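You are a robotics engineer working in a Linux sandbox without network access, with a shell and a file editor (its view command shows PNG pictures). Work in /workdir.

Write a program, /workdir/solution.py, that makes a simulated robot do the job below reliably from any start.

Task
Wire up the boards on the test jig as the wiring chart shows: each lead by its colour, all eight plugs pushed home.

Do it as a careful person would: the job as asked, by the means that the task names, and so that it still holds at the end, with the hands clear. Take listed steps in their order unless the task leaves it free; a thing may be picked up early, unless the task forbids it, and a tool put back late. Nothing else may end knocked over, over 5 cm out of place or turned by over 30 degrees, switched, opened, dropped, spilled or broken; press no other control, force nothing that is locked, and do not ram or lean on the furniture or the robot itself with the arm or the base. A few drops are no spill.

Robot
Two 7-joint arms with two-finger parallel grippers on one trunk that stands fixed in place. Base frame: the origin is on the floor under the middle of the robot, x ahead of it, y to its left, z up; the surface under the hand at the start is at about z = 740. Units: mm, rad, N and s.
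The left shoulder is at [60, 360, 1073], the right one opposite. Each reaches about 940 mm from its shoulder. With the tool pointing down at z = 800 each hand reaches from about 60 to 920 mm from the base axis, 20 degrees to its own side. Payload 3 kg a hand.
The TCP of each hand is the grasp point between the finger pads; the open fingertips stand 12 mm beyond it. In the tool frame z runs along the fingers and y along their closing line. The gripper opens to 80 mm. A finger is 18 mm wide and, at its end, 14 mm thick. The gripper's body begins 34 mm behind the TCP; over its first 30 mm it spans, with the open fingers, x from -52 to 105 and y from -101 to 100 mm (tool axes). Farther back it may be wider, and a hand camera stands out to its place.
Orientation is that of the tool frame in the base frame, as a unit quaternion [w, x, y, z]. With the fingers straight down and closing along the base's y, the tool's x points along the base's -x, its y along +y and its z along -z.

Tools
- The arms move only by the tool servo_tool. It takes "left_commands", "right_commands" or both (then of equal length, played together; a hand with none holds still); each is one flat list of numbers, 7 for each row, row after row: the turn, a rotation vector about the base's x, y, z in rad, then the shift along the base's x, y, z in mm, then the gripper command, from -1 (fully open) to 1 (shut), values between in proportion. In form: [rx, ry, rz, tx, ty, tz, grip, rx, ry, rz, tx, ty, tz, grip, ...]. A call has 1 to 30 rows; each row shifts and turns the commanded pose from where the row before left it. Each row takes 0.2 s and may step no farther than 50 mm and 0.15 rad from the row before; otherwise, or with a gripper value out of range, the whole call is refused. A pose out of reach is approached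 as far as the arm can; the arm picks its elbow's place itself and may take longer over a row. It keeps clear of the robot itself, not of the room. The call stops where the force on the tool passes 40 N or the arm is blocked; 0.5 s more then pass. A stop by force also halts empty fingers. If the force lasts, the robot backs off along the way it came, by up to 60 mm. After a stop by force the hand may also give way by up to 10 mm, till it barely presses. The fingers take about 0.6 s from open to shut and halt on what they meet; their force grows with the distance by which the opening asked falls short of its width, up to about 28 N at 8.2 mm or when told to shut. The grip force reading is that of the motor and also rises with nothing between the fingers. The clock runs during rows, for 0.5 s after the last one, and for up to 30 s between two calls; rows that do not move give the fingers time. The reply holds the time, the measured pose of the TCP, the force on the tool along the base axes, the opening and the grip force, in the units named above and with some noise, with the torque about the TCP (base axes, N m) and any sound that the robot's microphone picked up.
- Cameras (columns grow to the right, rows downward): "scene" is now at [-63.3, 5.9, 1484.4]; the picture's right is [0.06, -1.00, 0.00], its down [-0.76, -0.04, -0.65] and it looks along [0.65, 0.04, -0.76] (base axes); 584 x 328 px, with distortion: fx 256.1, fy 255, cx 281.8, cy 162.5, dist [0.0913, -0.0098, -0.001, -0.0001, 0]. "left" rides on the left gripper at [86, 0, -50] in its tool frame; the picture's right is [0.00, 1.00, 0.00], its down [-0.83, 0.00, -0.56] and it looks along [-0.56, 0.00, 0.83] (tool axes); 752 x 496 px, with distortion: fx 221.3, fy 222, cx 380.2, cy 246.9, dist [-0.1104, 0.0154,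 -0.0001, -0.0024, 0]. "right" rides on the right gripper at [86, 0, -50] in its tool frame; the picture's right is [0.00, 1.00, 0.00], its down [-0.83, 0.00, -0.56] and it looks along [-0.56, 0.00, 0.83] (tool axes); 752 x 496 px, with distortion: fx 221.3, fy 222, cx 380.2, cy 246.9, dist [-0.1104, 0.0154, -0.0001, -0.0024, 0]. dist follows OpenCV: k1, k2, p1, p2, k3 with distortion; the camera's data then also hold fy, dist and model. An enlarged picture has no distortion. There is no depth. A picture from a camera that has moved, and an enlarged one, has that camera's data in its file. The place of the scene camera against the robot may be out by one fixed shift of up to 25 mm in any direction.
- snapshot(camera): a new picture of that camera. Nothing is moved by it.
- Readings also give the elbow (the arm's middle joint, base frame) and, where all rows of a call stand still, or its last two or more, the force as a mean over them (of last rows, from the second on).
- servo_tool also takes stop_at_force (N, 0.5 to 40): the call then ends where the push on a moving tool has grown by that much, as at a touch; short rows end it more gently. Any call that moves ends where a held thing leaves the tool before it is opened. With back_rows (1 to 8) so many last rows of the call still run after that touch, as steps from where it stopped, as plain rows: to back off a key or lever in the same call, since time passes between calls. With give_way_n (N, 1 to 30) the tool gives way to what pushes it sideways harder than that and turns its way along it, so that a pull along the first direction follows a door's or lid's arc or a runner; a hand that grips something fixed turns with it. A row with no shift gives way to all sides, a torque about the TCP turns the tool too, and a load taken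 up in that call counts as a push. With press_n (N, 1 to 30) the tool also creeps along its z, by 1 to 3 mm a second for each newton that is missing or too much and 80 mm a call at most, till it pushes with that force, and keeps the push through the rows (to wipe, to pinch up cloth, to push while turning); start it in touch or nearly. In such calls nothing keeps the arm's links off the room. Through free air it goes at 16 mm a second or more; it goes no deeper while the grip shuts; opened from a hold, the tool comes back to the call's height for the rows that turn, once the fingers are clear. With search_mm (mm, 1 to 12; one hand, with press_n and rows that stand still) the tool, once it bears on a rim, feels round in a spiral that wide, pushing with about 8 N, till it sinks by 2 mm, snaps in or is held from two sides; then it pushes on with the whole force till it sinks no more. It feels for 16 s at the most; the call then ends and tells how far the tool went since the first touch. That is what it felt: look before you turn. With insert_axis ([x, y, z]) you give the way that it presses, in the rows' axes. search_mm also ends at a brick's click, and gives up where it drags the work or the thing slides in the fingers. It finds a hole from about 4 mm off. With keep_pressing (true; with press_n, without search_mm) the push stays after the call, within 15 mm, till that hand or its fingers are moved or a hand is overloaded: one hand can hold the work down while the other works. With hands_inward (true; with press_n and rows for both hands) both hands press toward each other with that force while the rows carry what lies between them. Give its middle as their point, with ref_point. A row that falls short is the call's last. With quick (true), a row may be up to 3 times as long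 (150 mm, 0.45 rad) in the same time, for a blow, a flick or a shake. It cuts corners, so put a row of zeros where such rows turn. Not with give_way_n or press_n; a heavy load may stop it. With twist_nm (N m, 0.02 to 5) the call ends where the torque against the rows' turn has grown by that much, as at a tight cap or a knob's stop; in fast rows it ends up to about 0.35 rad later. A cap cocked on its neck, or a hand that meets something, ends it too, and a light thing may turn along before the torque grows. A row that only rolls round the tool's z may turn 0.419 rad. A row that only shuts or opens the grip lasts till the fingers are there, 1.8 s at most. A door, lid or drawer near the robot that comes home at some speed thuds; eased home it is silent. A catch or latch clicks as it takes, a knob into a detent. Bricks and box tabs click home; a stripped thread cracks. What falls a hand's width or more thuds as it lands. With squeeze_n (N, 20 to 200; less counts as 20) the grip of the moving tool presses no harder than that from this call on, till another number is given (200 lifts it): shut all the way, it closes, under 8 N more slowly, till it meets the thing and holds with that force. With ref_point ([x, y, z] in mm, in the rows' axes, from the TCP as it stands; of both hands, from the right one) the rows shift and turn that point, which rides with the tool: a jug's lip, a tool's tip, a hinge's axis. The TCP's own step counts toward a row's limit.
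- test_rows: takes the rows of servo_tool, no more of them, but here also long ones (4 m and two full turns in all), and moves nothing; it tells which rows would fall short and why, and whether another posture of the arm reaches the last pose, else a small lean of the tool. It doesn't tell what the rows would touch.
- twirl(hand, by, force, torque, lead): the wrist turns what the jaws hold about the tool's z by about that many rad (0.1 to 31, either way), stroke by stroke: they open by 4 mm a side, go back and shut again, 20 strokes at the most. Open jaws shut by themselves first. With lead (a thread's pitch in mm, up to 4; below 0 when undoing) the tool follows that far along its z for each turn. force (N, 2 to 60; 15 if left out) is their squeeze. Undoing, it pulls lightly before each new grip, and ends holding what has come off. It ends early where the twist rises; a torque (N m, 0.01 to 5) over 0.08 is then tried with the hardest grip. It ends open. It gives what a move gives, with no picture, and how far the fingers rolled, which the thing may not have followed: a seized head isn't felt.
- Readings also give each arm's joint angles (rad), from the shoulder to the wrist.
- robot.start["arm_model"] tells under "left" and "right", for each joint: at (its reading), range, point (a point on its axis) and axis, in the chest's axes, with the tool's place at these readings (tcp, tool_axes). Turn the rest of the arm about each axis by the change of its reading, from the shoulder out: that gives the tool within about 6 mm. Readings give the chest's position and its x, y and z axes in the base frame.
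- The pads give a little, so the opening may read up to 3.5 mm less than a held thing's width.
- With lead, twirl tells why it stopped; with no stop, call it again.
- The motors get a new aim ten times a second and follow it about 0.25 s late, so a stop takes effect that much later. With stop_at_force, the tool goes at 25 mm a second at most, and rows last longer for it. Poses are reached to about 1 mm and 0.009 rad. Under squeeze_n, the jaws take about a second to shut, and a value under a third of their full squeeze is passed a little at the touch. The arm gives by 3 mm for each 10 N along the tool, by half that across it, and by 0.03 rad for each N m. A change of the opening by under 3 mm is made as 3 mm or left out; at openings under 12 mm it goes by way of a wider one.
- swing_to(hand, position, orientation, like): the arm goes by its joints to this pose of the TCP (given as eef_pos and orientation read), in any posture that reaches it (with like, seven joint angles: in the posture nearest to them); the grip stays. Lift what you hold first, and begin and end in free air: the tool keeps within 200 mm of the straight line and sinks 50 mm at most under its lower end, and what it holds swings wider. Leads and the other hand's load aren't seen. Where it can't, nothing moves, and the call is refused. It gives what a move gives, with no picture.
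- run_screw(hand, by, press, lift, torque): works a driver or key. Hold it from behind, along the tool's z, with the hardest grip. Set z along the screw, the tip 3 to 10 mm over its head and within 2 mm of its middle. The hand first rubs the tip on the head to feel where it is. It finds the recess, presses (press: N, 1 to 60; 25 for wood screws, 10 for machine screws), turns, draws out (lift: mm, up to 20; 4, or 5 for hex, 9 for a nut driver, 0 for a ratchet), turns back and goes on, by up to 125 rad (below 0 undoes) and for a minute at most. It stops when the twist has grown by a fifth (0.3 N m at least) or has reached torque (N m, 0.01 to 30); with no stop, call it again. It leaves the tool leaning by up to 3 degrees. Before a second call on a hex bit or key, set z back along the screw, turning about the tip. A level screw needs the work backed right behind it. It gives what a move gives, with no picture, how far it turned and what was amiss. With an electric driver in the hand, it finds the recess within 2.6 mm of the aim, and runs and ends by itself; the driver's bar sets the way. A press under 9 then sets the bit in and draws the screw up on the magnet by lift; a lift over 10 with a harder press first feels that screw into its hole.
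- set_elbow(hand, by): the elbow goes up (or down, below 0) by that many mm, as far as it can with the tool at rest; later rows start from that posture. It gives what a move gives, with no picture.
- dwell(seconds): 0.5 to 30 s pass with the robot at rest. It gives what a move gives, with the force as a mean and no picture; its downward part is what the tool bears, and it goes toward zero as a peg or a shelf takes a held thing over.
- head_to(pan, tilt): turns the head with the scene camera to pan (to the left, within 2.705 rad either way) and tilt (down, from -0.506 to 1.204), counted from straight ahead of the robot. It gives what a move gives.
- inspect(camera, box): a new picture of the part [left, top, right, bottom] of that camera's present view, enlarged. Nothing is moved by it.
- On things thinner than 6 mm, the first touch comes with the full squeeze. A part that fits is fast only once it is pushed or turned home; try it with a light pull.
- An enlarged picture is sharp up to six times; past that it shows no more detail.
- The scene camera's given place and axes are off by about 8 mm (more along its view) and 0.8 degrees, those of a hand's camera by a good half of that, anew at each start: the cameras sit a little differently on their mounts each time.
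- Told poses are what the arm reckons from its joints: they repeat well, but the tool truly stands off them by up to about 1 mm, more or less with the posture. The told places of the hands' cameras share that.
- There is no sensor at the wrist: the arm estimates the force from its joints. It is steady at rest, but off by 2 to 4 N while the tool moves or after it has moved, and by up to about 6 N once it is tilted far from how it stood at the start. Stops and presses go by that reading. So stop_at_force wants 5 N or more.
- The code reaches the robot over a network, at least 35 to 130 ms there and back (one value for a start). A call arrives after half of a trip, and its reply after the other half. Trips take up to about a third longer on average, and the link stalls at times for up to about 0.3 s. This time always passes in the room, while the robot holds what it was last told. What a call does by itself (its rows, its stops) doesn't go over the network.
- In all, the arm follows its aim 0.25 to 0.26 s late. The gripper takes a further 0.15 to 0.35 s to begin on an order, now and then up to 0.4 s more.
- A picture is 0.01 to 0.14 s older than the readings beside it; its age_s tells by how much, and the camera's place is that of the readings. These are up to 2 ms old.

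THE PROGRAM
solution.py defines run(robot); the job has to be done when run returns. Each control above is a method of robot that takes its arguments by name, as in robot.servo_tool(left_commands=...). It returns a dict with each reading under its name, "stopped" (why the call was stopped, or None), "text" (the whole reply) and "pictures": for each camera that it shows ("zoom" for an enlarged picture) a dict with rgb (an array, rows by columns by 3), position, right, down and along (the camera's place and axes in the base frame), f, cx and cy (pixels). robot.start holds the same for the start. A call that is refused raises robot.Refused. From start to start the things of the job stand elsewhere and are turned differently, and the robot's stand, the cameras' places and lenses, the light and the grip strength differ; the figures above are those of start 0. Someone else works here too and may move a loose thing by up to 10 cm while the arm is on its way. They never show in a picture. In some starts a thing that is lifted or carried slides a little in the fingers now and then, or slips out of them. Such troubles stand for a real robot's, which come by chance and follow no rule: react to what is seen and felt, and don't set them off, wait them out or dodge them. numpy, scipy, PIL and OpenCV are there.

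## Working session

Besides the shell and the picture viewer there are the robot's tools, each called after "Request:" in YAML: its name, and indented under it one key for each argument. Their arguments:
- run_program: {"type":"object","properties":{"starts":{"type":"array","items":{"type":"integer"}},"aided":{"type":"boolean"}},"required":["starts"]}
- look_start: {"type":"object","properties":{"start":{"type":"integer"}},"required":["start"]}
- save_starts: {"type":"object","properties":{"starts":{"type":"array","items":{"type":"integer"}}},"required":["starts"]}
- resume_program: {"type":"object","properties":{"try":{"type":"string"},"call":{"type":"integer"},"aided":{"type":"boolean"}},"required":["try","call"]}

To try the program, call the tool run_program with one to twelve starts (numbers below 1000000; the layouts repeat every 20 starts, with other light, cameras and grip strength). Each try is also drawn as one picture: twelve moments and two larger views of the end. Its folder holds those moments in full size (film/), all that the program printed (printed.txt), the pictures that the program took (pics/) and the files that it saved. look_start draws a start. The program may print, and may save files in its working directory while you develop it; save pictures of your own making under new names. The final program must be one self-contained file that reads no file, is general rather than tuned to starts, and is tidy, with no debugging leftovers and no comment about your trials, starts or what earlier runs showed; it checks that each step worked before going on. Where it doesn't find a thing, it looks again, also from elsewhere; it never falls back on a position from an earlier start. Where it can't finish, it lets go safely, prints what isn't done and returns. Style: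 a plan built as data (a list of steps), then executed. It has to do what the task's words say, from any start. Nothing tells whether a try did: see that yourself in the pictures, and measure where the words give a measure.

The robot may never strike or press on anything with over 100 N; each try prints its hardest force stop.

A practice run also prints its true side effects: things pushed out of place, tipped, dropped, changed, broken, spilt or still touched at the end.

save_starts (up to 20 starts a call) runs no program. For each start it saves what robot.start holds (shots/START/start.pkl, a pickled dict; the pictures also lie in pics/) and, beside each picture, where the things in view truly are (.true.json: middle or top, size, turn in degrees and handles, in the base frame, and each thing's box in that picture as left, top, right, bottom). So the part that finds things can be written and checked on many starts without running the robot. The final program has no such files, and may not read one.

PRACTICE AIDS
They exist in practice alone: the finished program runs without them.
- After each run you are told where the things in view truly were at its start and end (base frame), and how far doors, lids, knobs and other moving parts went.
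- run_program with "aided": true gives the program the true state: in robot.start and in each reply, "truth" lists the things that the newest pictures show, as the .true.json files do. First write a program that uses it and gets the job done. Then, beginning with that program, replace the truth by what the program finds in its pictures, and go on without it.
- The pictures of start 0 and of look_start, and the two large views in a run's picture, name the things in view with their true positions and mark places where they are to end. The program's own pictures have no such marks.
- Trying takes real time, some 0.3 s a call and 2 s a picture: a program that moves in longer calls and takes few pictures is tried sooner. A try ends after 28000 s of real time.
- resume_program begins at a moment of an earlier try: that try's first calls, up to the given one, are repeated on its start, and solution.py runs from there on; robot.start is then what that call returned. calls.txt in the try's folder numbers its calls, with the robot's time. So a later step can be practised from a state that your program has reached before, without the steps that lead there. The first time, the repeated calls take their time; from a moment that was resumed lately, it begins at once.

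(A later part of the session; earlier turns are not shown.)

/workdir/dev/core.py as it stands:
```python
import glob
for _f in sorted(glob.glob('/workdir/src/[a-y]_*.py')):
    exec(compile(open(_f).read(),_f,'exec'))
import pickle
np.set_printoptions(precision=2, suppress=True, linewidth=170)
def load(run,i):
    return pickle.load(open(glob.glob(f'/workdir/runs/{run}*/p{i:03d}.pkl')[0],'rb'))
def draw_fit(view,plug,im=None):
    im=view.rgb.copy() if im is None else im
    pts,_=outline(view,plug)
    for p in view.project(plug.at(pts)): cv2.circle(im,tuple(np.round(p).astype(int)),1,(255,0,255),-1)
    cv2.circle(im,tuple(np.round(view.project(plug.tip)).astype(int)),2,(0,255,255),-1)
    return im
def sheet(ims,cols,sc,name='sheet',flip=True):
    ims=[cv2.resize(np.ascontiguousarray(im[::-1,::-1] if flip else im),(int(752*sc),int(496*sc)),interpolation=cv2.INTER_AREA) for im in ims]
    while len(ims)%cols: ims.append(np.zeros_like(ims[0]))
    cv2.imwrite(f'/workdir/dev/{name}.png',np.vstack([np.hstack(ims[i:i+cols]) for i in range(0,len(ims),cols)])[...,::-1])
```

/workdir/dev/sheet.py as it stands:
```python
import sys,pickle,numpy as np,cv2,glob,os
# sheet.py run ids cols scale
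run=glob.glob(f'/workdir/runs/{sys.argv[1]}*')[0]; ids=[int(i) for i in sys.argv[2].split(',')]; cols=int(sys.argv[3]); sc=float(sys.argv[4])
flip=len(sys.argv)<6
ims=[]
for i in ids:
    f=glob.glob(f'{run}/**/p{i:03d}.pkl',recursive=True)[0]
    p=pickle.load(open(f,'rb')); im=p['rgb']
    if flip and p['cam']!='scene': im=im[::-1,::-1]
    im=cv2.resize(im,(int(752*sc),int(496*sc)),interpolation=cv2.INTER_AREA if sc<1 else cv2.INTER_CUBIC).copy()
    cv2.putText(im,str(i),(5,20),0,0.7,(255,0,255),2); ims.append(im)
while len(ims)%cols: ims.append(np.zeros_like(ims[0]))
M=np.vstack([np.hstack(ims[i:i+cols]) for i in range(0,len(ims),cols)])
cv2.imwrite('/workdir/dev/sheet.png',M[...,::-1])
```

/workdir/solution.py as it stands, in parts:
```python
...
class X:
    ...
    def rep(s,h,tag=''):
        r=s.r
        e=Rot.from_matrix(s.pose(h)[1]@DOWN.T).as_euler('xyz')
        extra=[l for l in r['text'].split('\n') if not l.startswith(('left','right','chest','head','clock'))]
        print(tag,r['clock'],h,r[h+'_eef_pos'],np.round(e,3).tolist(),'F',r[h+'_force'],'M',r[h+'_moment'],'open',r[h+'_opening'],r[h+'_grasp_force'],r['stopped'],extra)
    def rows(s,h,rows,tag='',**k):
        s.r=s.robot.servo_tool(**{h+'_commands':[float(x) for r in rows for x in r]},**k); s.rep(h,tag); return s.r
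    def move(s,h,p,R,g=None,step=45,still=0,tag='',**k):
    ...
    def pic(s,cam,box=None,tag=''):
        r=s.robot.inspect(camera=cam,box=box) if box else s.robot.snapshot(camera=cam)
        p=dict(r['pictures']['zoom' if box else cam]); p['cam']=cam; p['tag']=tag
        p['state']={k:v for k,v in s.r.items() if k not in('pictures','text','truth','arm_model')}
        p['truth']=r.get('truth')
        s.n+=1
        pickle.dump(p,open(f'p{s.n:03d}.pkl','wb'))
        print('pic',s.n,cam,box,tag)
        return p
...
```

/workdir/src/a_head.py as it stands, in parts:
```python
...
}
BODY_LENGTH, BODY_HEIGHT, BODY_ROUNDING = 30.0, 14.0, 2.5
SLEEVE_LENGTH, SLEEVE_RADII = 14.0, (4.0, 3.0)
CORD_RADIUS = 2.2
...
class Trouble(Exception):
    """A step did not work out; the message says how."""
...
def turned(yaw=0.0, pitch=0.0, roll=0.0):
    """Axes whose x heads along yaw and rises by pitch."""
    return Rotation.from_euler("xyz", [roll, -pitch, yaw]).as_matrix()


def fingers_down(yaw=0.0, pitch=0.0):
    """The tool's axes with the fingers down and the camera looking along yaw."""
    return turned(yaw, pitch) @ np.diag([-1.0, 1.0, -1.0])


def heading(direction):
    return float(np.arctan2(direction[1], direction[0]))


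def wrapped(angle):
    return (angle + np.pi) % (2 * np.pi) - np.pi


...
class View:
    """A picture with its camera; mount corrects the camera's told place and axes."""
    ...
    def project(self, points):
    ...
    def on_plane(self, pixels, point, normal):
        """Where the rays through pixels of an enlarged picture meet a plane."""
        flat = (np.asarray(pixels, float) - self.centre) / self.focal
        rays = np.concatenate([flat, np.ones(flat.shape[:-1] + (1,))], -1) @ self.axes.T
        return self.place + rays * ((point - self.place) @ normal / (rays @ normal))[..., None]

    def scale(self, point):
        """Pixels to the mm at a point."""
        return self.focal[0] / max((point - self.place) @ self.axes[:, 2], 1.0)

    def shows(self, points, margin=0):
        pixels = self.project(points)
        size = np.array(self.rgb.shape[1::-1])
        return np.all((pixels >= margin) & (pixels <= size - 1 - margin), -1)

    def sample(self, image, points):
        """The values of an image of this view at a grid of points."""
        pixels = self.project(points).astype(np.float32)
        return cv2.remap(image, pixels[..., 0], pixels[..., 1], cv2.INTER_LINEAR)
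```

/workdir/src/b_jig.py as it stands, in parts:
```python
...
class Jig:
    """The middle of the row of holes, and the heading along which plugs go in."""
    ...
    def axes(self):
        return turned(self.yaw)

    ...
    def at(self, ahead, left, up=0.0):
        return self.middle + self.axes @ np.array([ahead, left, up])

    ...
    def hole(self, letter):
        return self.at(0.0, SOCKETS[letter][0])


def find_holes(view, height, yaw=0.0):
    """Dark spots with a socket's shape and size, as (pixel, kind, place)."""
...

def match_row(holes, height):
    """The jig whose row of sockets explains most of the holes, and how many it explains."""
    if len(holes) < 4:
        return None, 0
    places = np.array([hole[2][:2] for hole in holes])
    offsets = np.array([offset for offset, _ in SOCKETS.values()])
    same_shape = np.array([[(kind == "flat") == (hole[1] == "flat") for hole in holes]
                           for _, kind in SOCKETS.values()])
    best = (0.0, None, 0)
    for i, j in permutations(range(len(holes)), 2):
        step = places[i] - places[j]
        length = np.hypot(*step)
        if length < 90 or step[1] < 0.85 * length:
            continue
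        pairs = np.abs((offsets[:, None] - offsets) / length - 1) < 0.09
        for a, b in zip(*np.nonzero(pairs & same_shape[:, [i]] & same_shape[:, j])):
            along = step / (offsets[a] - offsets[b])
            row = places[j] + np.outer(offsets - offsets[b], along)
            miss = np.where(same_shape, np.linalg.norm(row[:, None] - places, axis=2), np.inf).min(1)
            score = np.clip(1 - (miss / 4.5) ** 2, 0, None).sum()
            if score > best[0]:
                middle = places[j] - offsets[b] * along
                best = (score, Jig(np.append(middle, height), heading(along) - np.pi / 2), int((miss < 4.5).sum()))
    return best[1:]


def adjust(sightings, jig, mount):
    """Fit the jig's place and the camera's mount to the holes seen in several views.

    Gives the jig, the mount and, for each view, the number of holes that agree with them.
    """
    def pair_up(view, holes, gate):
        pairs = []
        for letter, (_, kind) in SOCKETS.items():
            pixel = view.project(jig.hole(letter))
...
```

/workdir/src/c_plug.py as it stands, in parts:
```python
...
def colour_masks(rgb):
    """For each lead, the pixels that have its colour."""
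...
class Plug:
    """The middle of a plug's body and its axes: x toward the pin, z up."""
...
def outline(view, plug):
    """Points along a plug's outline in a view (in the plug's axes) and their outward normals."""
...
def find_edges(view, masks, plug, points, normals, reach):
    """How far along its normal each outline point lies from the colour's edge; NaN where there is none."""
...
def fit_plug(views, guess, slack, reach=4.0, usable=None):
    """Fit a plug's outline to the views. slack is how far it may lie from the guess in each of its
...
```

View /workdir/dev/sheet.png

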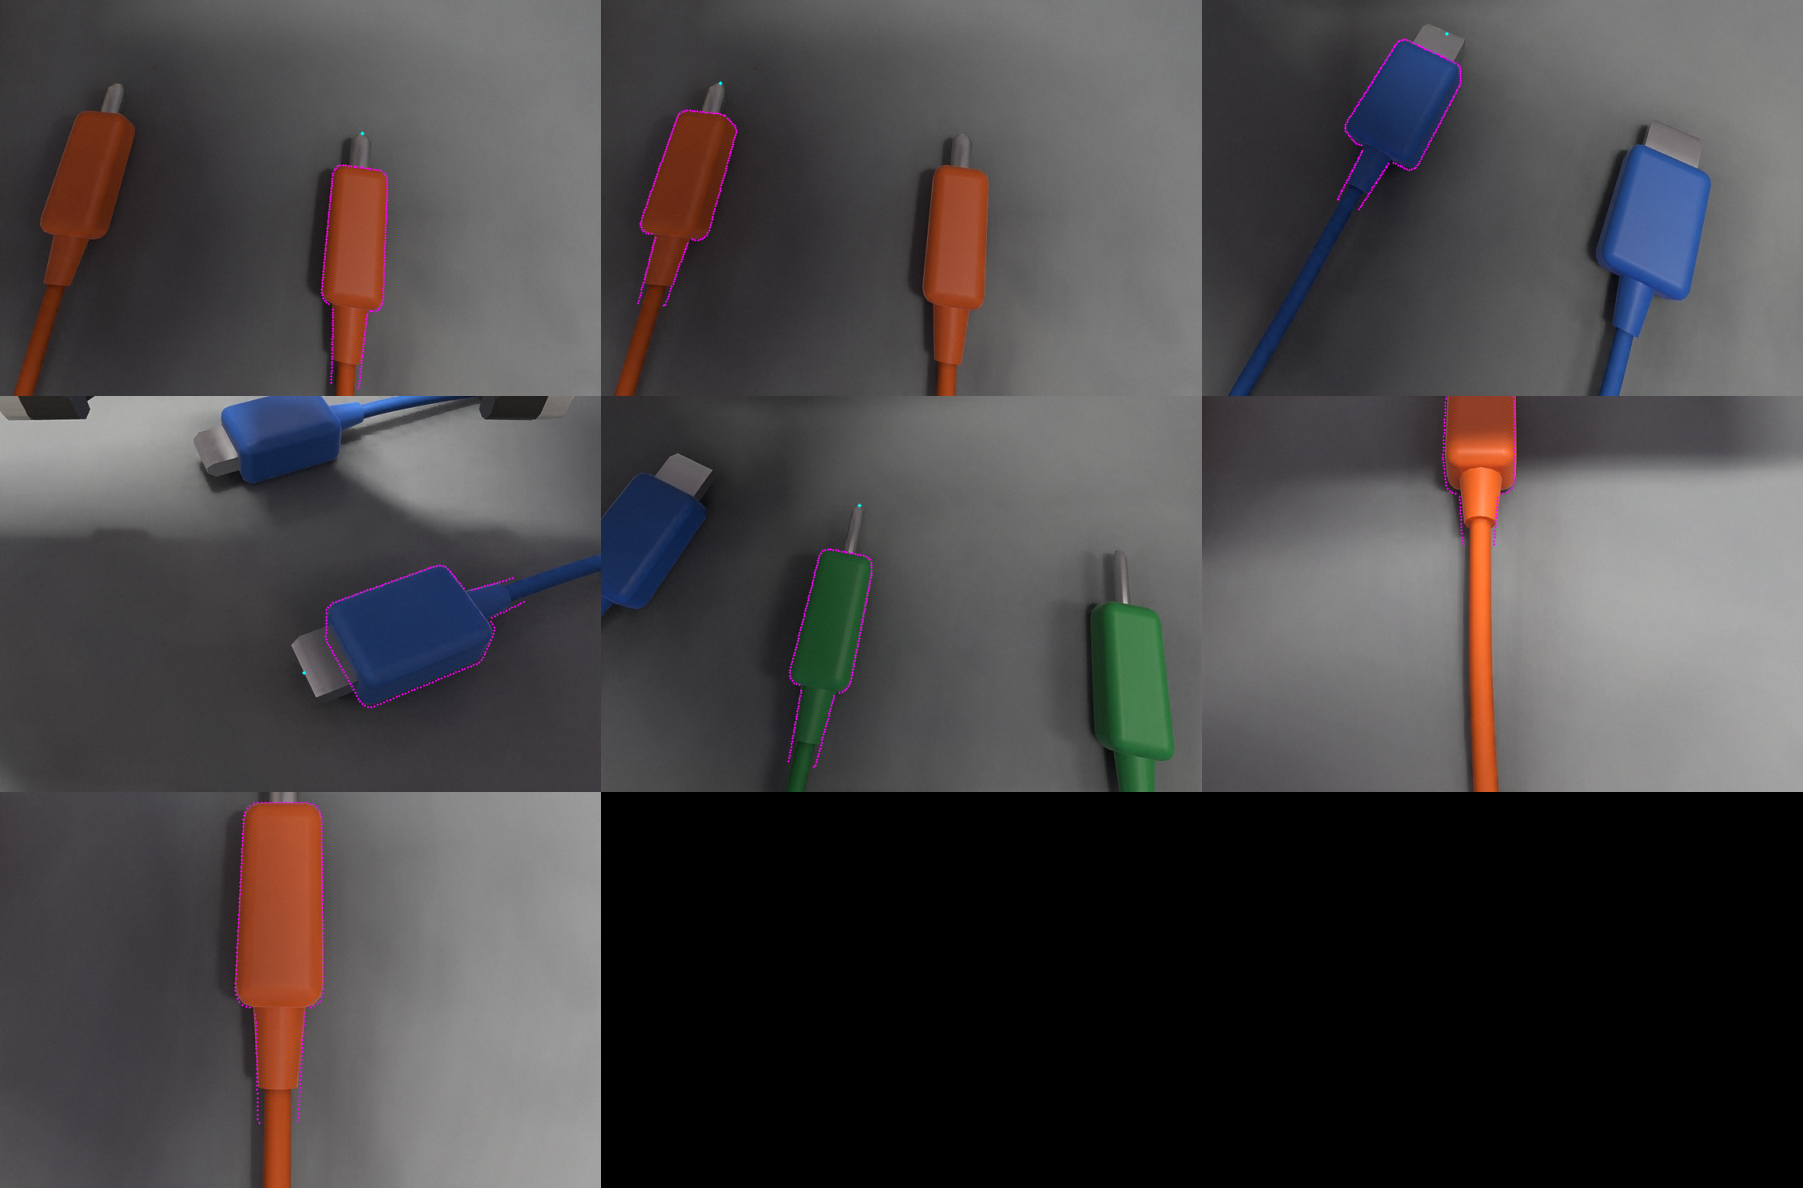

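```bash
cd /workdir/dev; cat > t2.py <<'E'
import core
from core import *
mount=np.array([-3.18,-4.88,-7.65,*np.radians([.15,-.04,.21])])
cases=[(run,ids,col,pl,yaw,[View(load(run,i),mount) for i in ids]) for run,ids,col,pl,yaw in (('004',[25],'orange',(584,85),-8),('004',[25],'orange',(599,154),-5),('004',[26],'blue',(599,-75),-25),('004',[24],'blue',(599,-75),-25),('004',[27],'green',(552,-196),-10),('006',[31],'orange',(584,85),-8),('006',[30],'orange',(584,85),-8),('005',[2],'yellow',(626,288),23))]
core.SLEEVE_LENGTH=10
for rnd in (2.0,2.5,3.0):
  core.BODY_ROUNDING=rnd; print('round',rnd)
  for run,ids,col,pl,yaw,V in cases:
    g=Plug(col,np.array([*pl,746.8]),turned(np.radians(yaw)))
    p,a=fit_plug(V,g,[5,5,.01,.0005,.0005,.2])
    pts,nr=outline(V[0],p); k=V[0].shows(p.at(pts),3); pts,nr=pts[k],nr[k]
    off=find_edges(V[0],colour_masks(V[0].rgb),p,pts,nr,1.0)/V[0].scale(p.place)
    sl=pts[:,0]<-15.01; side=(~sl)&(abs(pts[:,0])<12); end=(~sl)&(abs(pts[:,0])>13)&(abs(pts[:,1])<p.width/2-3); cor=~(sl|side|end)
    m=lambda k: round(float(np.nanmedian(off[k])),2) if np.isfinite(off[k]).any() else None
    print('  ',col,p.place.round(1),round(a,2),'side',m(side),'end',m(end),'corner',m(cor),'sleeve near',m(sl&(pts[:,0]>-19)),'far',m(sl&(pts[:,0]<-21)),'px/mm',round(V[0].scale(p.place),1))
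E
python3 t2.py
```

```text
round 2.0
   orange [585.1  85.6 746.8] 0.87 side -0.2 end 0.0 corner -0.53 sleeve near 0.01 far -0.11 px/mm 5.0
   orange [599.6 154.3 746.8] 0.61 side -0.3 end 0.05 corner -0.44 sleeve near 0.05 far -0.08 px/mm 4.7
   blue [599.7 -74.6 746.8] 0.58 side -0.56 end -0.03 corner -0.7 sleeve near -0.04 far -0.14 px/mm 4.4
   blue [600.3 -75.6 746.8] 0.49 side -0.56 end 0.02 corner -0.16 sleeve near 0.01 far 0.0 px/mm 5.8
   green [ 550.2 -195.1  746.8] 0.6 side -0.25 end 0.02 corner -0.62 sleeve near -0.05 far -0.17 px/mm 5.0
   orange [585.   85.5 746.8] 0.88 side -0.13 end 0.03 corner -0.5 sleeve near 0.06 far -0.07 px/mm 7.2
   orange [586.1  84.9 746.8] 1.0 side -0.1 end None corner -0.1 sleeve near 0.22 far 0.08 px/mm 6.0
   yellow [627.8 288.6 746.8] 1.0 side None end None corner -0.07 sleeve near None far 0.1 px/mm 7.6
round 2.5
   orange [585.2  85.6 746.8] 0.91 side -0.14 end 0.01 corner -0.38 sleeve near 0.03 far -0.1 px/mm 5.0
   orange [599.8 154.5 746.8] 0.87 side -0.2 end 0.02 corner -0.45 sleeve near 0.06 far -0.06 px/mm 4.7
   blue [599.8 -74.7 746.8] 0.8 side -0.32 end -0.05 corner -0.5 sleeve near -0.02 far -0.11 px/mm 4.4
   blue [600.1 -75.4 746.8] 0.74 side -0.21 end 0.0 corner -0.29 sleeve near 0.04 far -0.01 px/mm 5.8
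   green [ 550.3 -195.1  746.8] 0.65 side -0.22 end 0.01 corner -0.53 sleeve near -0.03 far -0.16 px/mm 5.0
   orange [585.1  85.5 746.8] 0.92 side -0.1 end 0.01 corner -0.33 sleeve near 0.07 far -0.06 px/mm 7.2
   orange [585.8  85.  746.8] 1.0 side -0.07 end None corner -0.06 sleeve near 0.14 far 0.04 px/mm 6.0
   yellow [627.3 288.4 746.8] 1.0 side None end None corner -0.07 sleeve near None far 0.05 px/mm 7.6
round 3.0
   orange [585.3  85.5 746.8] 0.98 side -0.11 end -0.01 corner -0.16 sleeve near 0.04 far -0.08 px/mm 5.0
   orange [600.  154.6 746.8] 0.99 side -0.05 end -0.06 corner -0.12 sleeve near 0.11 far -0.04 px/mm 4.7
   blue [599.9 -74.9 746.8] 1.0 side -0.11 end -0.09 corner -0.2 sleeve near 0.03 far -0.1 px/mm 4.4
   blue [599.9 -75.1 746.8] 0.85 side -0.06 end -0.04 corner -0.12 sleeve near 0.02 far -0.04 px/mm 5.8
   green [ 550.5 -195.   746.8] 0.87 side -0.16 end -0.02 corner -0.33 sleeve near -0.01 far -0.13 px/mm 5.0
   orange [585.2  85.5 746.8] 0.99 side -0.07 end -0.01 corner -0.16 sleeve near 0.09 far -0.04 px/mm 7.2
   orange [585.4  85.  746.8] 1.0 side -0.04 end None corner -0.03 sleeve near 0.08 far -0.03 px/mm 6.0
   yellow [626.8 288.1 746.8] 1.0 side -0.08 end None corner -0.07 sleeve near None far 0.0 px/mm 7.7
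```

```bash
cd /workdir/dev; sed -i 's/for rnd in (2.0,2.5,3.0)/core.SLEEVE_RADII=(4.15,2.85)\nfor rnd in (3.3,3.6,4.0)/' t2.py; python3 t2.py
```

```text
round 3.3
   orange [585.3  85.5 746.8] 1.0 side -0.08 end -0.05 corner -0.08 sleeve near -0.02 far 0.04 px/mm 5.0
   orange [600.1 154.6 746.8] 1.0 side 0.05 end -0.08 corner 0.03 sleeve near 0.02 far 0.08 px/mm 4.7
   blue [600.  -75.  746.8] 1.0 side -0.03 end -0.06 corner -0.05 sleeve near -0.05 far 0.03 px/mm 4.4
   blue [599.8 -75.1 746.8] 0.85 side 0.03 end 0.01 corner 0.03 sleeve near -0.02 far 0.05 px/mm 5.8
   green [ 550.6 -194.9  746.8] 0.99 side -0.14 end -0.06 corner -0.14 sleeve near -0.06 far -0.02 px/mm 5.0
   orange [585.3  85.5 746.8] 1.0 side -0.06 end -0.05 corner -0.06 sleeve near 0.0 far 0.07 px/mm 7.2
   orange [585.1  85.1 746.8] 1.0 side -0.03 end None corner -0.01 sleeve near 0.03 far 0.04 px/mm 6.0
   yellow [626.4 288.  746.8] 1.0 side -0.08 end None corner 0.0 sleeve near None far 0.02 px/mm 7.7
round 3.6
   orange [585.4  85.4 746.8] 1.0 side -0.06 end -0.02 corner 0.04 sleeve near -0.01 far 0.04 px/mm 5.0
   orange [600.1 154.6 746.8] 1.0 side 0.15 end -0.04 corner 0.19 sleeve near 0.02 far 0.08 px/mm 4.7
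   blue [600.  -75.  746.8] 1.0 side 0.05 end -0.0 corner 0.11 sleeve near -0.04 far 0.03 px/mm 4.4
   blue [599.7 -75.  746.8] 0.85 side 0.11 end 0.02 corner 0.18 sleeve near -0.04 far 0.03 px/mm 5.8
   green [ 550.7 -194.9  746.8] 1.0 side -0.14 end -0.08 corner -0.03 sleeve near -0.04 far -0.01 px/mm 5.0
   orange [585.3  85.5 746.8] 1.0 side -0.04 end -0.01 corner 0.07 sleeve near 0.01 far 0.07 px/mm 7.2
   orange [584.9  85.1 746.8] 1.0 side -0.02 end None corner 0.04 sleeve near -0.01 far 0.02 px/mm 6.0
   yellow [626.1 287.8 746.8] 1.0 side -0.08 end None corner 0.02 sleeve near None far 0.0 px/mm 7.7
round 4.0
   orange [585.4  85.4 746.8] 1.0 side -0.03 end 0.0 corner 0.24 sleeve near -0.0 far 0.05 px/mm 5.0
   orange [600.2 154.4 746.8] 0.73 side 0.39 end 0.02 corner 0.41 sleeve near 0.02 far 0.08 px/mm 4.7
   blue [600.1 -75.  746.8] 0.95 side 0.17 end 0.05 corner 0.33 sleeve near -0.04 far 0.04 px/mm 4.4
   blue [599.5 -74.8 746.8] 0.67 side 0.15 end 0.02 corner 0.32 sleeve near -0.02 far 0.01 px/mm 5.8
   green [ 550.7 -194.8  746.8] 1.0 side -0.09 end -0.0 corner 0.17 sleeve near -0.04 far -0.01 px/mm 5.0
   orange [585.3  85.5 746.8] 1.0 side -0.02 end 0.01 corner 0.32 sleeve near 0.02 far 0.08 px/mm 7.2
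   orange [584.5  85.2 746.8] 0.97 side 0.0 end None corner 0.07 sleeve near -0.09 far -0.06 px/mm 6.0
   yellow [625.7 287.6 746.8] 1.0 side -0.07 end None corner 0.07 sleeve near None far -0.06 px/mm 7.7
```

```bash
cd /workdir/src; sed -i 's/BODY_ROUNDING = 30.0, 14.0, 2.5/BODY_ROUNDING = 30.0, 14.0, 3.35/; s/SLEEVE_RADII = 14.0, (4.0, 3.0)/SLEEVE_RADII = 10.0, (4.15, 2.9)/' a_head.py; cd ../dev; cat > t3.py <<'E'
from core import *
mount=np.array([-3.18,-4.88,-7.65,*np.radians([.15,-.04,.21])])
def Rq(q): return Rotation.from_quat([q[1],q[2],q[3],q[0]]).as_matrix()
ims=[]
for i in (32,33,34,39,40,41):
    p=load('006',i); v=View(p,mount); s=p['state']; P=np.array(s['left_eef_pos']); R=Rq(s['left_orientation'])
    for d in ((0,0,0),(3,3,0.1),(-3,-2,-0.1)):
        g=Plug('orange',P+R@[d[0],0,7+d[1]],R@np.diag([-1,1,-1.])@turned(0,d[2]))
        def usable(w,l):
            t=(w-P)@R
            return (t[:,0]>10.5)|(abs(t[:,1])<g.width/2-1.5)
        q,a=fit_plug([v],g,[6,1,5,.01,.2,.01],usable=usable)
        print(i,p['tag'],'in tool',(q.place-P)@R,'tip',q.tip,'pitch',np.degrees(np.arcsin(q.axes[2,0])).round(1),round(a,2),[t['centre'] for t in p['truth'] if t['name']=='orange plug' and abs(t['centre'][1]-P[1])<5])
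    ims.append(draw_fit(v,q))
    H=find_holes(v,771.53); print('   ',[(h[1],v.on_plane(h[0],np.array([700.08,0,0]),np.array([1.,0,0]))) for h in H])
sheet(ims[:3],3,0.7)
E
python3 t3.py
```

```text
32 held in tool [-1.03  0.69  7.68] tip [609.86  82.47 747.05] pitch 1.0 1.0 [[585.0, 86.0, 747.0]]
32 held in tool [-1.11  0.69  7.74] tip [609.93  82.46 747.04] pitch 1.1 1.0 [[585.0, 86.0, 747.0]]
32 held in tool [-1.02  0.69  7.66] tip [609.84  82.47 747.03] pitch 0.9 1.0 [[585.0, 86.0, 747.0]]
    []
33 ready in tool [-1.04  0.99  7.62] tip [677.84  45.87 772.28] pitch 0.9 1.0 [[652.0, 45.0, 772.0]]
33 ready in tool [-1.08  0.98  7.66] tip [677.88  45.85 772.3 ] pitch 1.0 1.0 [[652.0, 45.0, 772.0]]
33 ready in tool [-1.02  0.98  7.6 ] tip [677.82  45.87 772.27] pitch 0.8 1.0 [[652.0, 45.0, 772.0]]
    [('barrel', array([700.08,  46.18, 771.52])), ('jack', array([700.08,  -2.41, 771.14]))]
34 in in tool [-0.54  0.65  7.53] tip [710.17  45.89 771.84] pitch 0.8 0.69 [[685.0, 46.0, 772.0]]
34 in in tool [-0.73  0.67  7.7 ] tip [710.36  45.91 771.82] pitch 1.2 0.77 [[685.0, 46.0, 772.0]]
34 in in tool [-0.5   0.66  7.5 ] tip [710.14  45.91 771.86] pitch 0.8 0.71 [[685.0, 46.0, 772.0]]
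    [('jack', array([700.08,  -1.92, 771.47]))]
39 held in tool [-1.03  0.48  7.83] tip [626.53 171.16 747.4 ] pitch 1.2 1.0 [[606.0, 157.0, 747.0]]
39 held in tool [-0.6   0.49  7.52] tip [626.17 170.93 747.47] pitch 0.7 1.0 [[606.0, 157.0, 747.0]]
39 held in tool [-1.07  0.47  7.85] tip [626.58 171.18 747.36] pitch 1.2 1.0 [[606.0, 157.0, 747.0]]
    []
40 ready in tool [-0.92  0.4   8.21] tip [677.95 104.01 773.27] pitch 2.0 1.0 [[652.0, 104.0, 773.0]]
40 ready in tool [-0.97  0.41  8.26] tip [678.   104.01 773.29] pitch 2.2 1.0 [[652.0, 104.0, 773.0]]
40 ready in tool [-0.91  0.4   8.2 ] tip [677.95 104.01 773.26] pitch 1.9 1.0 [[652.0, 104.0, 773.0]]
    [('flat', array([700.08,  56.7 , 757.01])), ('flat', array([700.08,  90.23, 763.82])), ('jack', array([700.08, 155.21, 770.77])), ('barrel', array([700.08, 103.84, 771.6 ]))]
41 in in tool [-0.23  0.25  7.93] tip [709.92 103.76 771.9 ] pitch 1.4 0.9 [[685.0, 104.0, 772.0]]
41 in in tool [-0.3   0.25  8.  ] tip [709.99 103.75 771.91] pitch 1.6 0.89 [[685.0, 104.0, 772.0]]
41 in in tool [-0.2   0.25  7.91] tip [709.9  103.75 771.91] pitch 1.4 0.9 [[685.0, 104.0, 772.0]]
    [('flat', array([700.08,  57.31, 757.56])), ('barrel', array([700.08,  37.59, 713.41]))]
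```

View /workdir/dev/sheet.png

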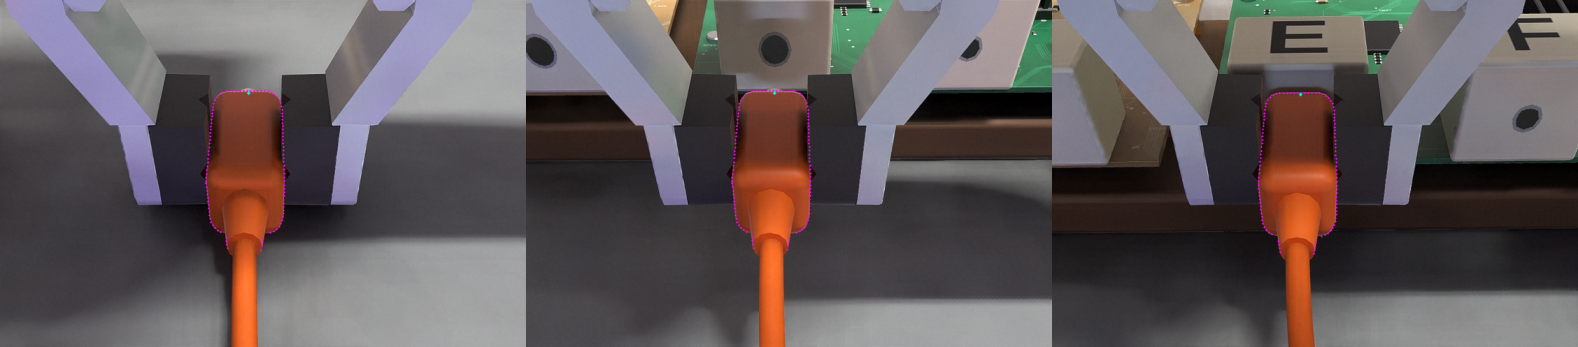

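```bash
cd /workdir/src; python3 - <<'E'
s=open('b_jig.py').read()
a=s.index('def match_row'); b=s.index('def adjust')
s=s[:a]+'''def match_row(holes, eye):
    """The jig whose row of sockets explains most of the holes seen from eye, or None."""
    places = np.array([hole[2] for hole in holes])
    offsets = np.array([offset for offset, _ in SOCKETS.values()])
    alike = np.array([[(kind == "flat") == (hole[1] == "flat") for hole in holes] for _, kind in SOCKETS.values()])
    best, jig = 4.2, None
    for i, j in permutations(range(len(holes)), 2):
        step = places[i] - places[j]
        length = np.linalg.norm(step)
        if length < 150 or step[1] < 0.85 * length:
            continue
        spans = np.abs((offsets[:, None] - offsets) / length - 1) < 0.12
        for a, b in zip(*np.nonzero(spans & alike[:, [i]] & alike[:, j])):
            along = step / (offsets[a] - offsets[b])
            row = places[j] + np.outer(offsets - offsets[b], along)
            miss = np.where(alike, np.linalg.norm(row[:, None] - places, axis=2), np.inf).min(1)
            score = np.clip(1 - (miss / 4.5) ** 2, 0, None).sum()
            if score > best:
                middle = eye + (places[j] - offsets[b] * along - eye) / np.linalg.norm(along)
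                best, jig = score, Jig(middle, heading(along) - np.pi / 2)
    return jig


'''+s[b:]
s+='''# ---------------------------------------------------------------- reading the chart

def chart_sheet(jig, spacing):
    """A grid of points over the place behind the jig where the chart leans; rows run downward."""
    left, up = np.meshgrid(np.arange(330.0, -330.0, -spacing), np.arange(240.0, 20.0, -spacing))
    return jig.middle + np.stack([115 + up / 3, left, up], -1) @ jig.axes.T


def line_ends(mask):
    """The columns at which the largest U-shaped line in a mask has its two upper ends, or None."""
    count, labels, stats, _ = cv2.connectedComponentsWithStats(mask.astype(np.uint8))
    for i in sorted(range(1, count), key=lambda i: -stats[i, 4]):
        left, top, wide, high, area = stats[i]
        if min(wide, high) < 22 or area > 0.65 * wide * high:
            continue
        shape = labels[top:top + high, left:left + wide] == i
        filled = np.flatnonzero(shape[:high // 2].any(0))
        legs = np.split(filled, np.flatnonzero(np.diff(filled) > 5) + 1)
        if len(legs) == 2 and all(len(leg) < 20 for leg in legs):
            return [left + leg[0] + np.nonzero(shape[:high // 2, leg[0]:leg[-1] + 1])[1].mean() for leg in legs]
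    return None


def read_chart(view, jig):
    """For each colour, the two sockets that its line joins on the chart; None if that is not clear.

    The chart draws the row of sockets to scale, so the lines' ends are matched against that row.
    """
    masks = colour_masks(view.sample(view.rgb, chart_sheet(jig, 1.0)))
    ends = {colour: line_ends(mask) for colour, mask in masks.items()}
    if None in ends.values():
        return None
    columns = np.concatenate(list(ends.values()))
    letters = list(SOCKETS)
    row = -np.array([offset for offset, _ in SOCKETS.values()])
    fits = np.array([[kind == LEADS[colour]["kind"] for _, kind in SOCKETS.values()] for colour in ends for _ in "ab"])
    readings = set()
    for scale in np.arange(0.4, 0.9, 0.005):
        for anchor in row[fits[0]]:
            drawn = columns[0] + scale * (row - anchor)
            nearest = np.where(fits, np.abs(columns[:, None] - drawn), np.inf).argmin(1)
            curve = np.polyfit(row[nearest], columns, 2) if len(set(nearest)) == 8 else None
            if curve is not None and abs(curve[0]) < 1.5e-4 * scale and \\
                    np.abs(np.polyval(curve, row[nearest]) - columns).max() < 7 * scale:
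                readings.add(tuple(nearest))
    if len(readings) != 1:
        return None
    nearest = readings.pop()
    return {colour: (letters[nearest[2 * k]], letters[nearest[2 * k + 1]]) for k, colour in enumerate(ends)}


'''
open('b_jig.py','w').write(s)
E
cat > e_hand.py <<'E'
# ---------------------------------------------------------------- the robot

class Rig:
    """The robot and its latest readings."""

    def __init__(self, robot):
        self.robot = robot
        self.readings = robot.start
        self.hands = {name: Hand(self, name) for name in SIDE}

    def zoom(self, camera, whole, points, mount=None):
        """An enlarged picture that holds the points; whole is the camera's full view as it stands."""
        pixels = whole.project(np.reshape(points, (-1, 3)))
        size = np.array(whole.rgb.shape[1::-1])
        low = np.clip(pixels.min(0), 0, size - 40)
        high = np.clip(pixels.max(0), low + 30, size)
        reply = self.robot.inspect(camera=camera, box=[int(v) for v in (*low, *high)])
        return View(reply["pictures"]["zoom"], mount)

    def take_turn(self, hand):
        """Clear the way for one hand."""
        for other in self.hands.values():
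            if other is not hand:
                other.park()
        return hand


class Hand:
    """One arm with its gripper and camera, and the jig as that arm measures it."""

    def __init__(self, rig, name):
        self.rig, self.name, self.side = rig, name, SIDE[name]
        self.mount, self.jig = np.zeros(6), None
        self.grip, self.yaw = -1.0, 0.0
        self.lens = rig.readings["pictures"][name]
        told = View(self.lens)
        self.eye, self.eye_axes = (told.place - self.place) @ self.axes, self.axes.T @ told.axes

    @property
    def place(self):
        return np.array(self.rig.readings[self.name + "_eef_pos"], float)

    @property
    def axes(self):
        return Rotation.from_quat(np.roll(self.rig.readings[self.name + "_orientation"], -1)).as_matrix()

    @property
    def angles(self):
        """Yaw, pitch and roll; the yaw is counted on past half a turn."""
        roll, dip, yaw = Rotation.from_matrix(self.axes @ fingers_down().T).as_euler("xyz")
        return np.array([self.yaw + wrapped(yaw - self.yaw), -dip, roll])

    @property
    def opening(self):
        return self.rig.readings[self.name + "_opening"]

    def spare_reach(self, place):
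        return REACH - np.hypot(*(place[:2] - SHOULDER * [1, self.side]))

    def wrist_yaw(self, yaw):
        """The same heading, counted so that the wrist can turn to it."""
        middle = -0.75 * self.side
        return middle + wrapped(yaw - middle)

    def send(self, rows, **options):
        """Play rows of turn and shift; gives the reply's text."""
        text = ""
        for first in range(0, len(rows), 30):
            commands = [float(v) for row in rows[first:first + 30] for v in (*row, self.grip)]
            self.rig.readings = self.rig.robot.servo_tool(**{self.name + "_commands": commands}, **options)
            self.yaw = self.angles[0]
            text += self.rig.readings["text"]
            if self.rig.readings["stopped"]:
                break
        return text

    def go(self, *stops, pace=45.0, rest=0, **options):
        """Move through stops of (place, yaw) or (place, yaw, pitch), then stand for rest rows."""
        place, angles, axes, rows = self.place, self.angles, self.axes, []
        for target, yaw, *pitch in stops:
            change = np.array([yaw, pitch[0] if pitch else 0.0, 0.0]) - angles
            count = int(np.ceil(max(np.linalg.norm(target - place) / pace, np.abs(change).sum() / 0.14, 1)))
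            for _ in range(count):
                angles = angles + change / count
                before, axes = axes, turned(*angles) @ fingers_down()
                rows.append([*Rotation.from_matrix(axes @ before.T).as_rotvec(), *(target - place) / count])
            place = target
        self.yaw = (self.yaw + angles[0]) / 2
        return self.send(rows + [[0.0] * 6] * rest, **options)

    def shift(self, by, pace=45.0, rest=0, **options):
        count = max(int(np.ceil(np.linalg.norm(by) / pace)), 1)
        return self.send([[0.0, 0.0, 0.0, *np.asarray(by) / count]] * count + [[0.0] * 6] * rest, **options)

    def set_opening(self, width, wait=True):
        self.grip = float(np.clip(1 - width / 40, -1, 1))
        if wait:
            self.send([[0.0] * 6] * 3)

    def rise(self, height):
        if self.place[2] < height - 3:
            self.shift((height - self.place[2]) * UP, pace=30.0)

    def park(self):
        spot = np.array([450.0, 400.0 * self.side, 1000.0])
        if np.linalg.norm(self.place - spot) > 10:
            self.rise(TABLE_Z + 110)
            self.go((spot, 0.0))

    def put_eye(self, eye, yaw=0.0, pitch=0.0):
        """Bring the camera to a place and let the arm come to rest."""
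        self.go((eye - fingers_down(yaw, pitch) @ self.eye, yaw, pitch), rest=2)

    def look(self, points):
        axes = self.axes @ self.eye_axes
        whole = dict(self.lens, position=self.place + self.axes @ self.eye,
                     right=axes[:, 0], down=axes[:, 1], along=axes[:, 2])
        return self.rig.zoom(self.name, View(whole, self.mount), points, self.mount)


def box_round(middle, axes, half):
    """The corners and edge middles of a box."""
    signs = np.array([[x, y, z] for x in (-1, 0, 1) for y in (-1, 0, 1) for z in (-1, 1)])
    return middle + (signs * half) @ axes.T


def find_jig(hand):
    """Look along the bench for the row of sockets; gives a first jig and the sightings."""
    height = TABLE_Z + HOLE_HEIGHT
    for x, y, z in ((350, 70, 950), (450, 0, 920), (280, 140, 930), (520, 100, 960)):
        eye = np.array([x, y * hand.side, z], float)
        hand.put_eye(eye, pitch=0.4)
        sightings = []
        for left in (150.0, -150.0):
            view = hand.look(box_round(np.array([x + 360, left + y * hand.side / 2, height]), np.eye(3), [130, 170, 15]))
            sightings.append((view, find_holes(view, height)))
        holes = [hole for _, holes in sightings for hole in holes if hole[2][0] < x + 650]
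        jig = match_row(holes, view.place) if len(holes) > 4 else None
        if jig is not None:
            return jig, sightings
    raise Trouble("the jig was not found")


def calibrate(hand):
    """Measure the jig, and how the hand's camera sits on its mount, from views with different turns."""
    hand.set_opening(80, wait=False)
    jig, sightings = find_jig(hand)
    views = [(0.0, 0.45, 170, 150), (0.55, 0.2, 160, 150), (0.0, 0.0, 140, 130), (-0.55, 0.2, 160, 130),
             (-0.4, 0.35, 190, 60), (0.4, 0.35, 190, 60), (0.0, 0.2, 190, 200)]
    for count, (yaw, pitch, distance, left) in enumerate(views, 1):
        target = jig.at(0.0, left * hand.side)
        along = fingers_down(jig.yaw + yaw, pitch) @ hand.eye_axes[:, 2]
        hand.put_eye(target - distance * along, jig.yaw + yaw, pitch)
        view = hand.look(box_round(target, jig.axes, [10, 0.75 * distance, 15]))
        sightings.append((view, find_holes(view, jig.middle[2], jig.yaw)))
        if count >= 4:
            found, mount, agreeing = adjust(sightings, jig, np.zeros(6))
            if sum(n >= 3 for n in agreeing[2:]) >= 4:
                hand.jig, hand.mount = found, mount
                return
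    raise Trouble(f"the {hand.name} camera could not be calibrated on the jig")


def read_wiring(rig):
    """Read the chart with the head's camera, failing that with a hand's."""
    hand = rig.hands["right"]
    jig = hand.jig
    corners = chart_sheet(jig, 20.0)
    hand.park()
    whole = View(rig.robot.snapshot(camera="scene")["pictures"]["scene"])
    wiring = read_chart(rig.zoom("scene", whole, corners), jig)
    for back, left in ((280, 0), (340, -70), (240, 50)):
        if wiring is None:
            hand.put_eye(jig.at(-back, left, 210), jig.yaw, 0.6)
            wiring = read_chart(hand.look(corners), jig)
    if wiring is None:
        raise Trouble("the wiring chart could not be read")
    return wiring


E
cd ../dev; cat > dbg.py <<'E'
# ---- development only
import pickle as _pk, time as _tm, sys as _sys
np.set_printoptions(precision=2, suppress=True, linewidth=200)
_N=[0]
def _wrap():
    oz=Rig.zoom
    def zoom(self,camera,whole,points,mount=None):
        v=oz(self,camera,whole,points,mount); _N[0]+=1
        f=_sys._getframe(1); tag=f.f_back.f_code.co_name if f.f_code.co_name=='look' else f.f_code.co_name
        p=dict(v.picture); p['png']=cv2.imencode('.png',p.pop('rgb'))[1]
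        p.update(cam=camera,tag=tag,mount=mount,truth=self.robot.last_truth,state={k:x for k,x in self.readings.items() if k not in('pictures','text','truth','arm_model')},
                 jig=None if camera=='scene' or self.hands[camera].jig is None else (self.hands[camera].jig.middle,self.hands[camera].jig.yaw))
        _pk.dump(p,open(f'p{_N[0]:03d}.pkl','wb')); print(f'  [pic {_N[0]} {camera} {tag} call {self.robot.calls} t {self.readings["clock"]}]')
        return v
    Rig.zoom=zoom
_wrap()
class _Spy:
    def __init__(s,r): s.r=r; s.start=r.start; s.Refused=r.Refused; s.last_truth=None; s.calls=0
    def __getattr__(s,n):
        f=getattr(s.r,n)
        def g(**k):
            out=f(**k); s.calls+=1
            if out.get('truth'): s.last_truth=out['truth']
            if n=='servo_tool':
                h='left' if 'left_commands' in k else 'right'
                ex=[l[:90] for l in out['text'].split('\n') if not l.startswith(('left','right','chest','head','clock'))]
                if ex or 'stop_at_force' in k: print('  [call',s.calls,h,out[h+'_eef_pos'],'F',out[h+'_force'],'open',out[h+'_opening'],ex,']')
            return out
        return g
E
cat > e4.py <<'E'
def run(robot):
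    rig=Rig(_Spy(robot))
    for h in rig.hands.values():
        rig.take_turn(h); calibrate(h); print(h.name,h.jig,h.mount[:3],np.degrees(h.mount[3:]))
        jig=h.jig
        h.put_eye(jig.at(-190,40*h.side,300),jig.yaw,-0.25)
        h.look(box_round(jig.at(-170,0,-25),jig.axes,[180,350,5]))
    print(read_wiring(rig))
E
cat > mk.sh <<'E'
#!/bin/bash
# mk.sh extra files...
cd /workdir; cat src/[a-y]_*.py > solution.py; for f in "$@"; do cat $f >> solution.py; done; python3 -m py_compile solution.py && echo built
E
chmod +x mk.sh; ./mk.sh dev/dbg.py dev/e4.py
python3 - <<'E'
s=open('/workdir/dev/core.py').read()
s=s.replace("""    return pickle.load(open(glob.glob(f'/workdir/runs/{run}*/p{i:03d}.pkl')[0],'rb'))""","""    p=pickle.load(open(glob.glob(f'/workdir/runs/{run}*/p{i:03d}.pkl')[0],'rb'))
    if 'png' in p: p['rgb']=cv2.imdecode(p['png'],1)
    return p""")
open('/workdir/dev/core.py','w').write(s)
s=open('/workdir/dev/sheet.py').read()
s=s.replace("im=p['rgb']","im=p['rgb'] if 'rgb' in p else cv2.imdecode(p['png'],1)")
open('/workdir/dev/sheet.py','w').write(s)
E
```

```text
built
```

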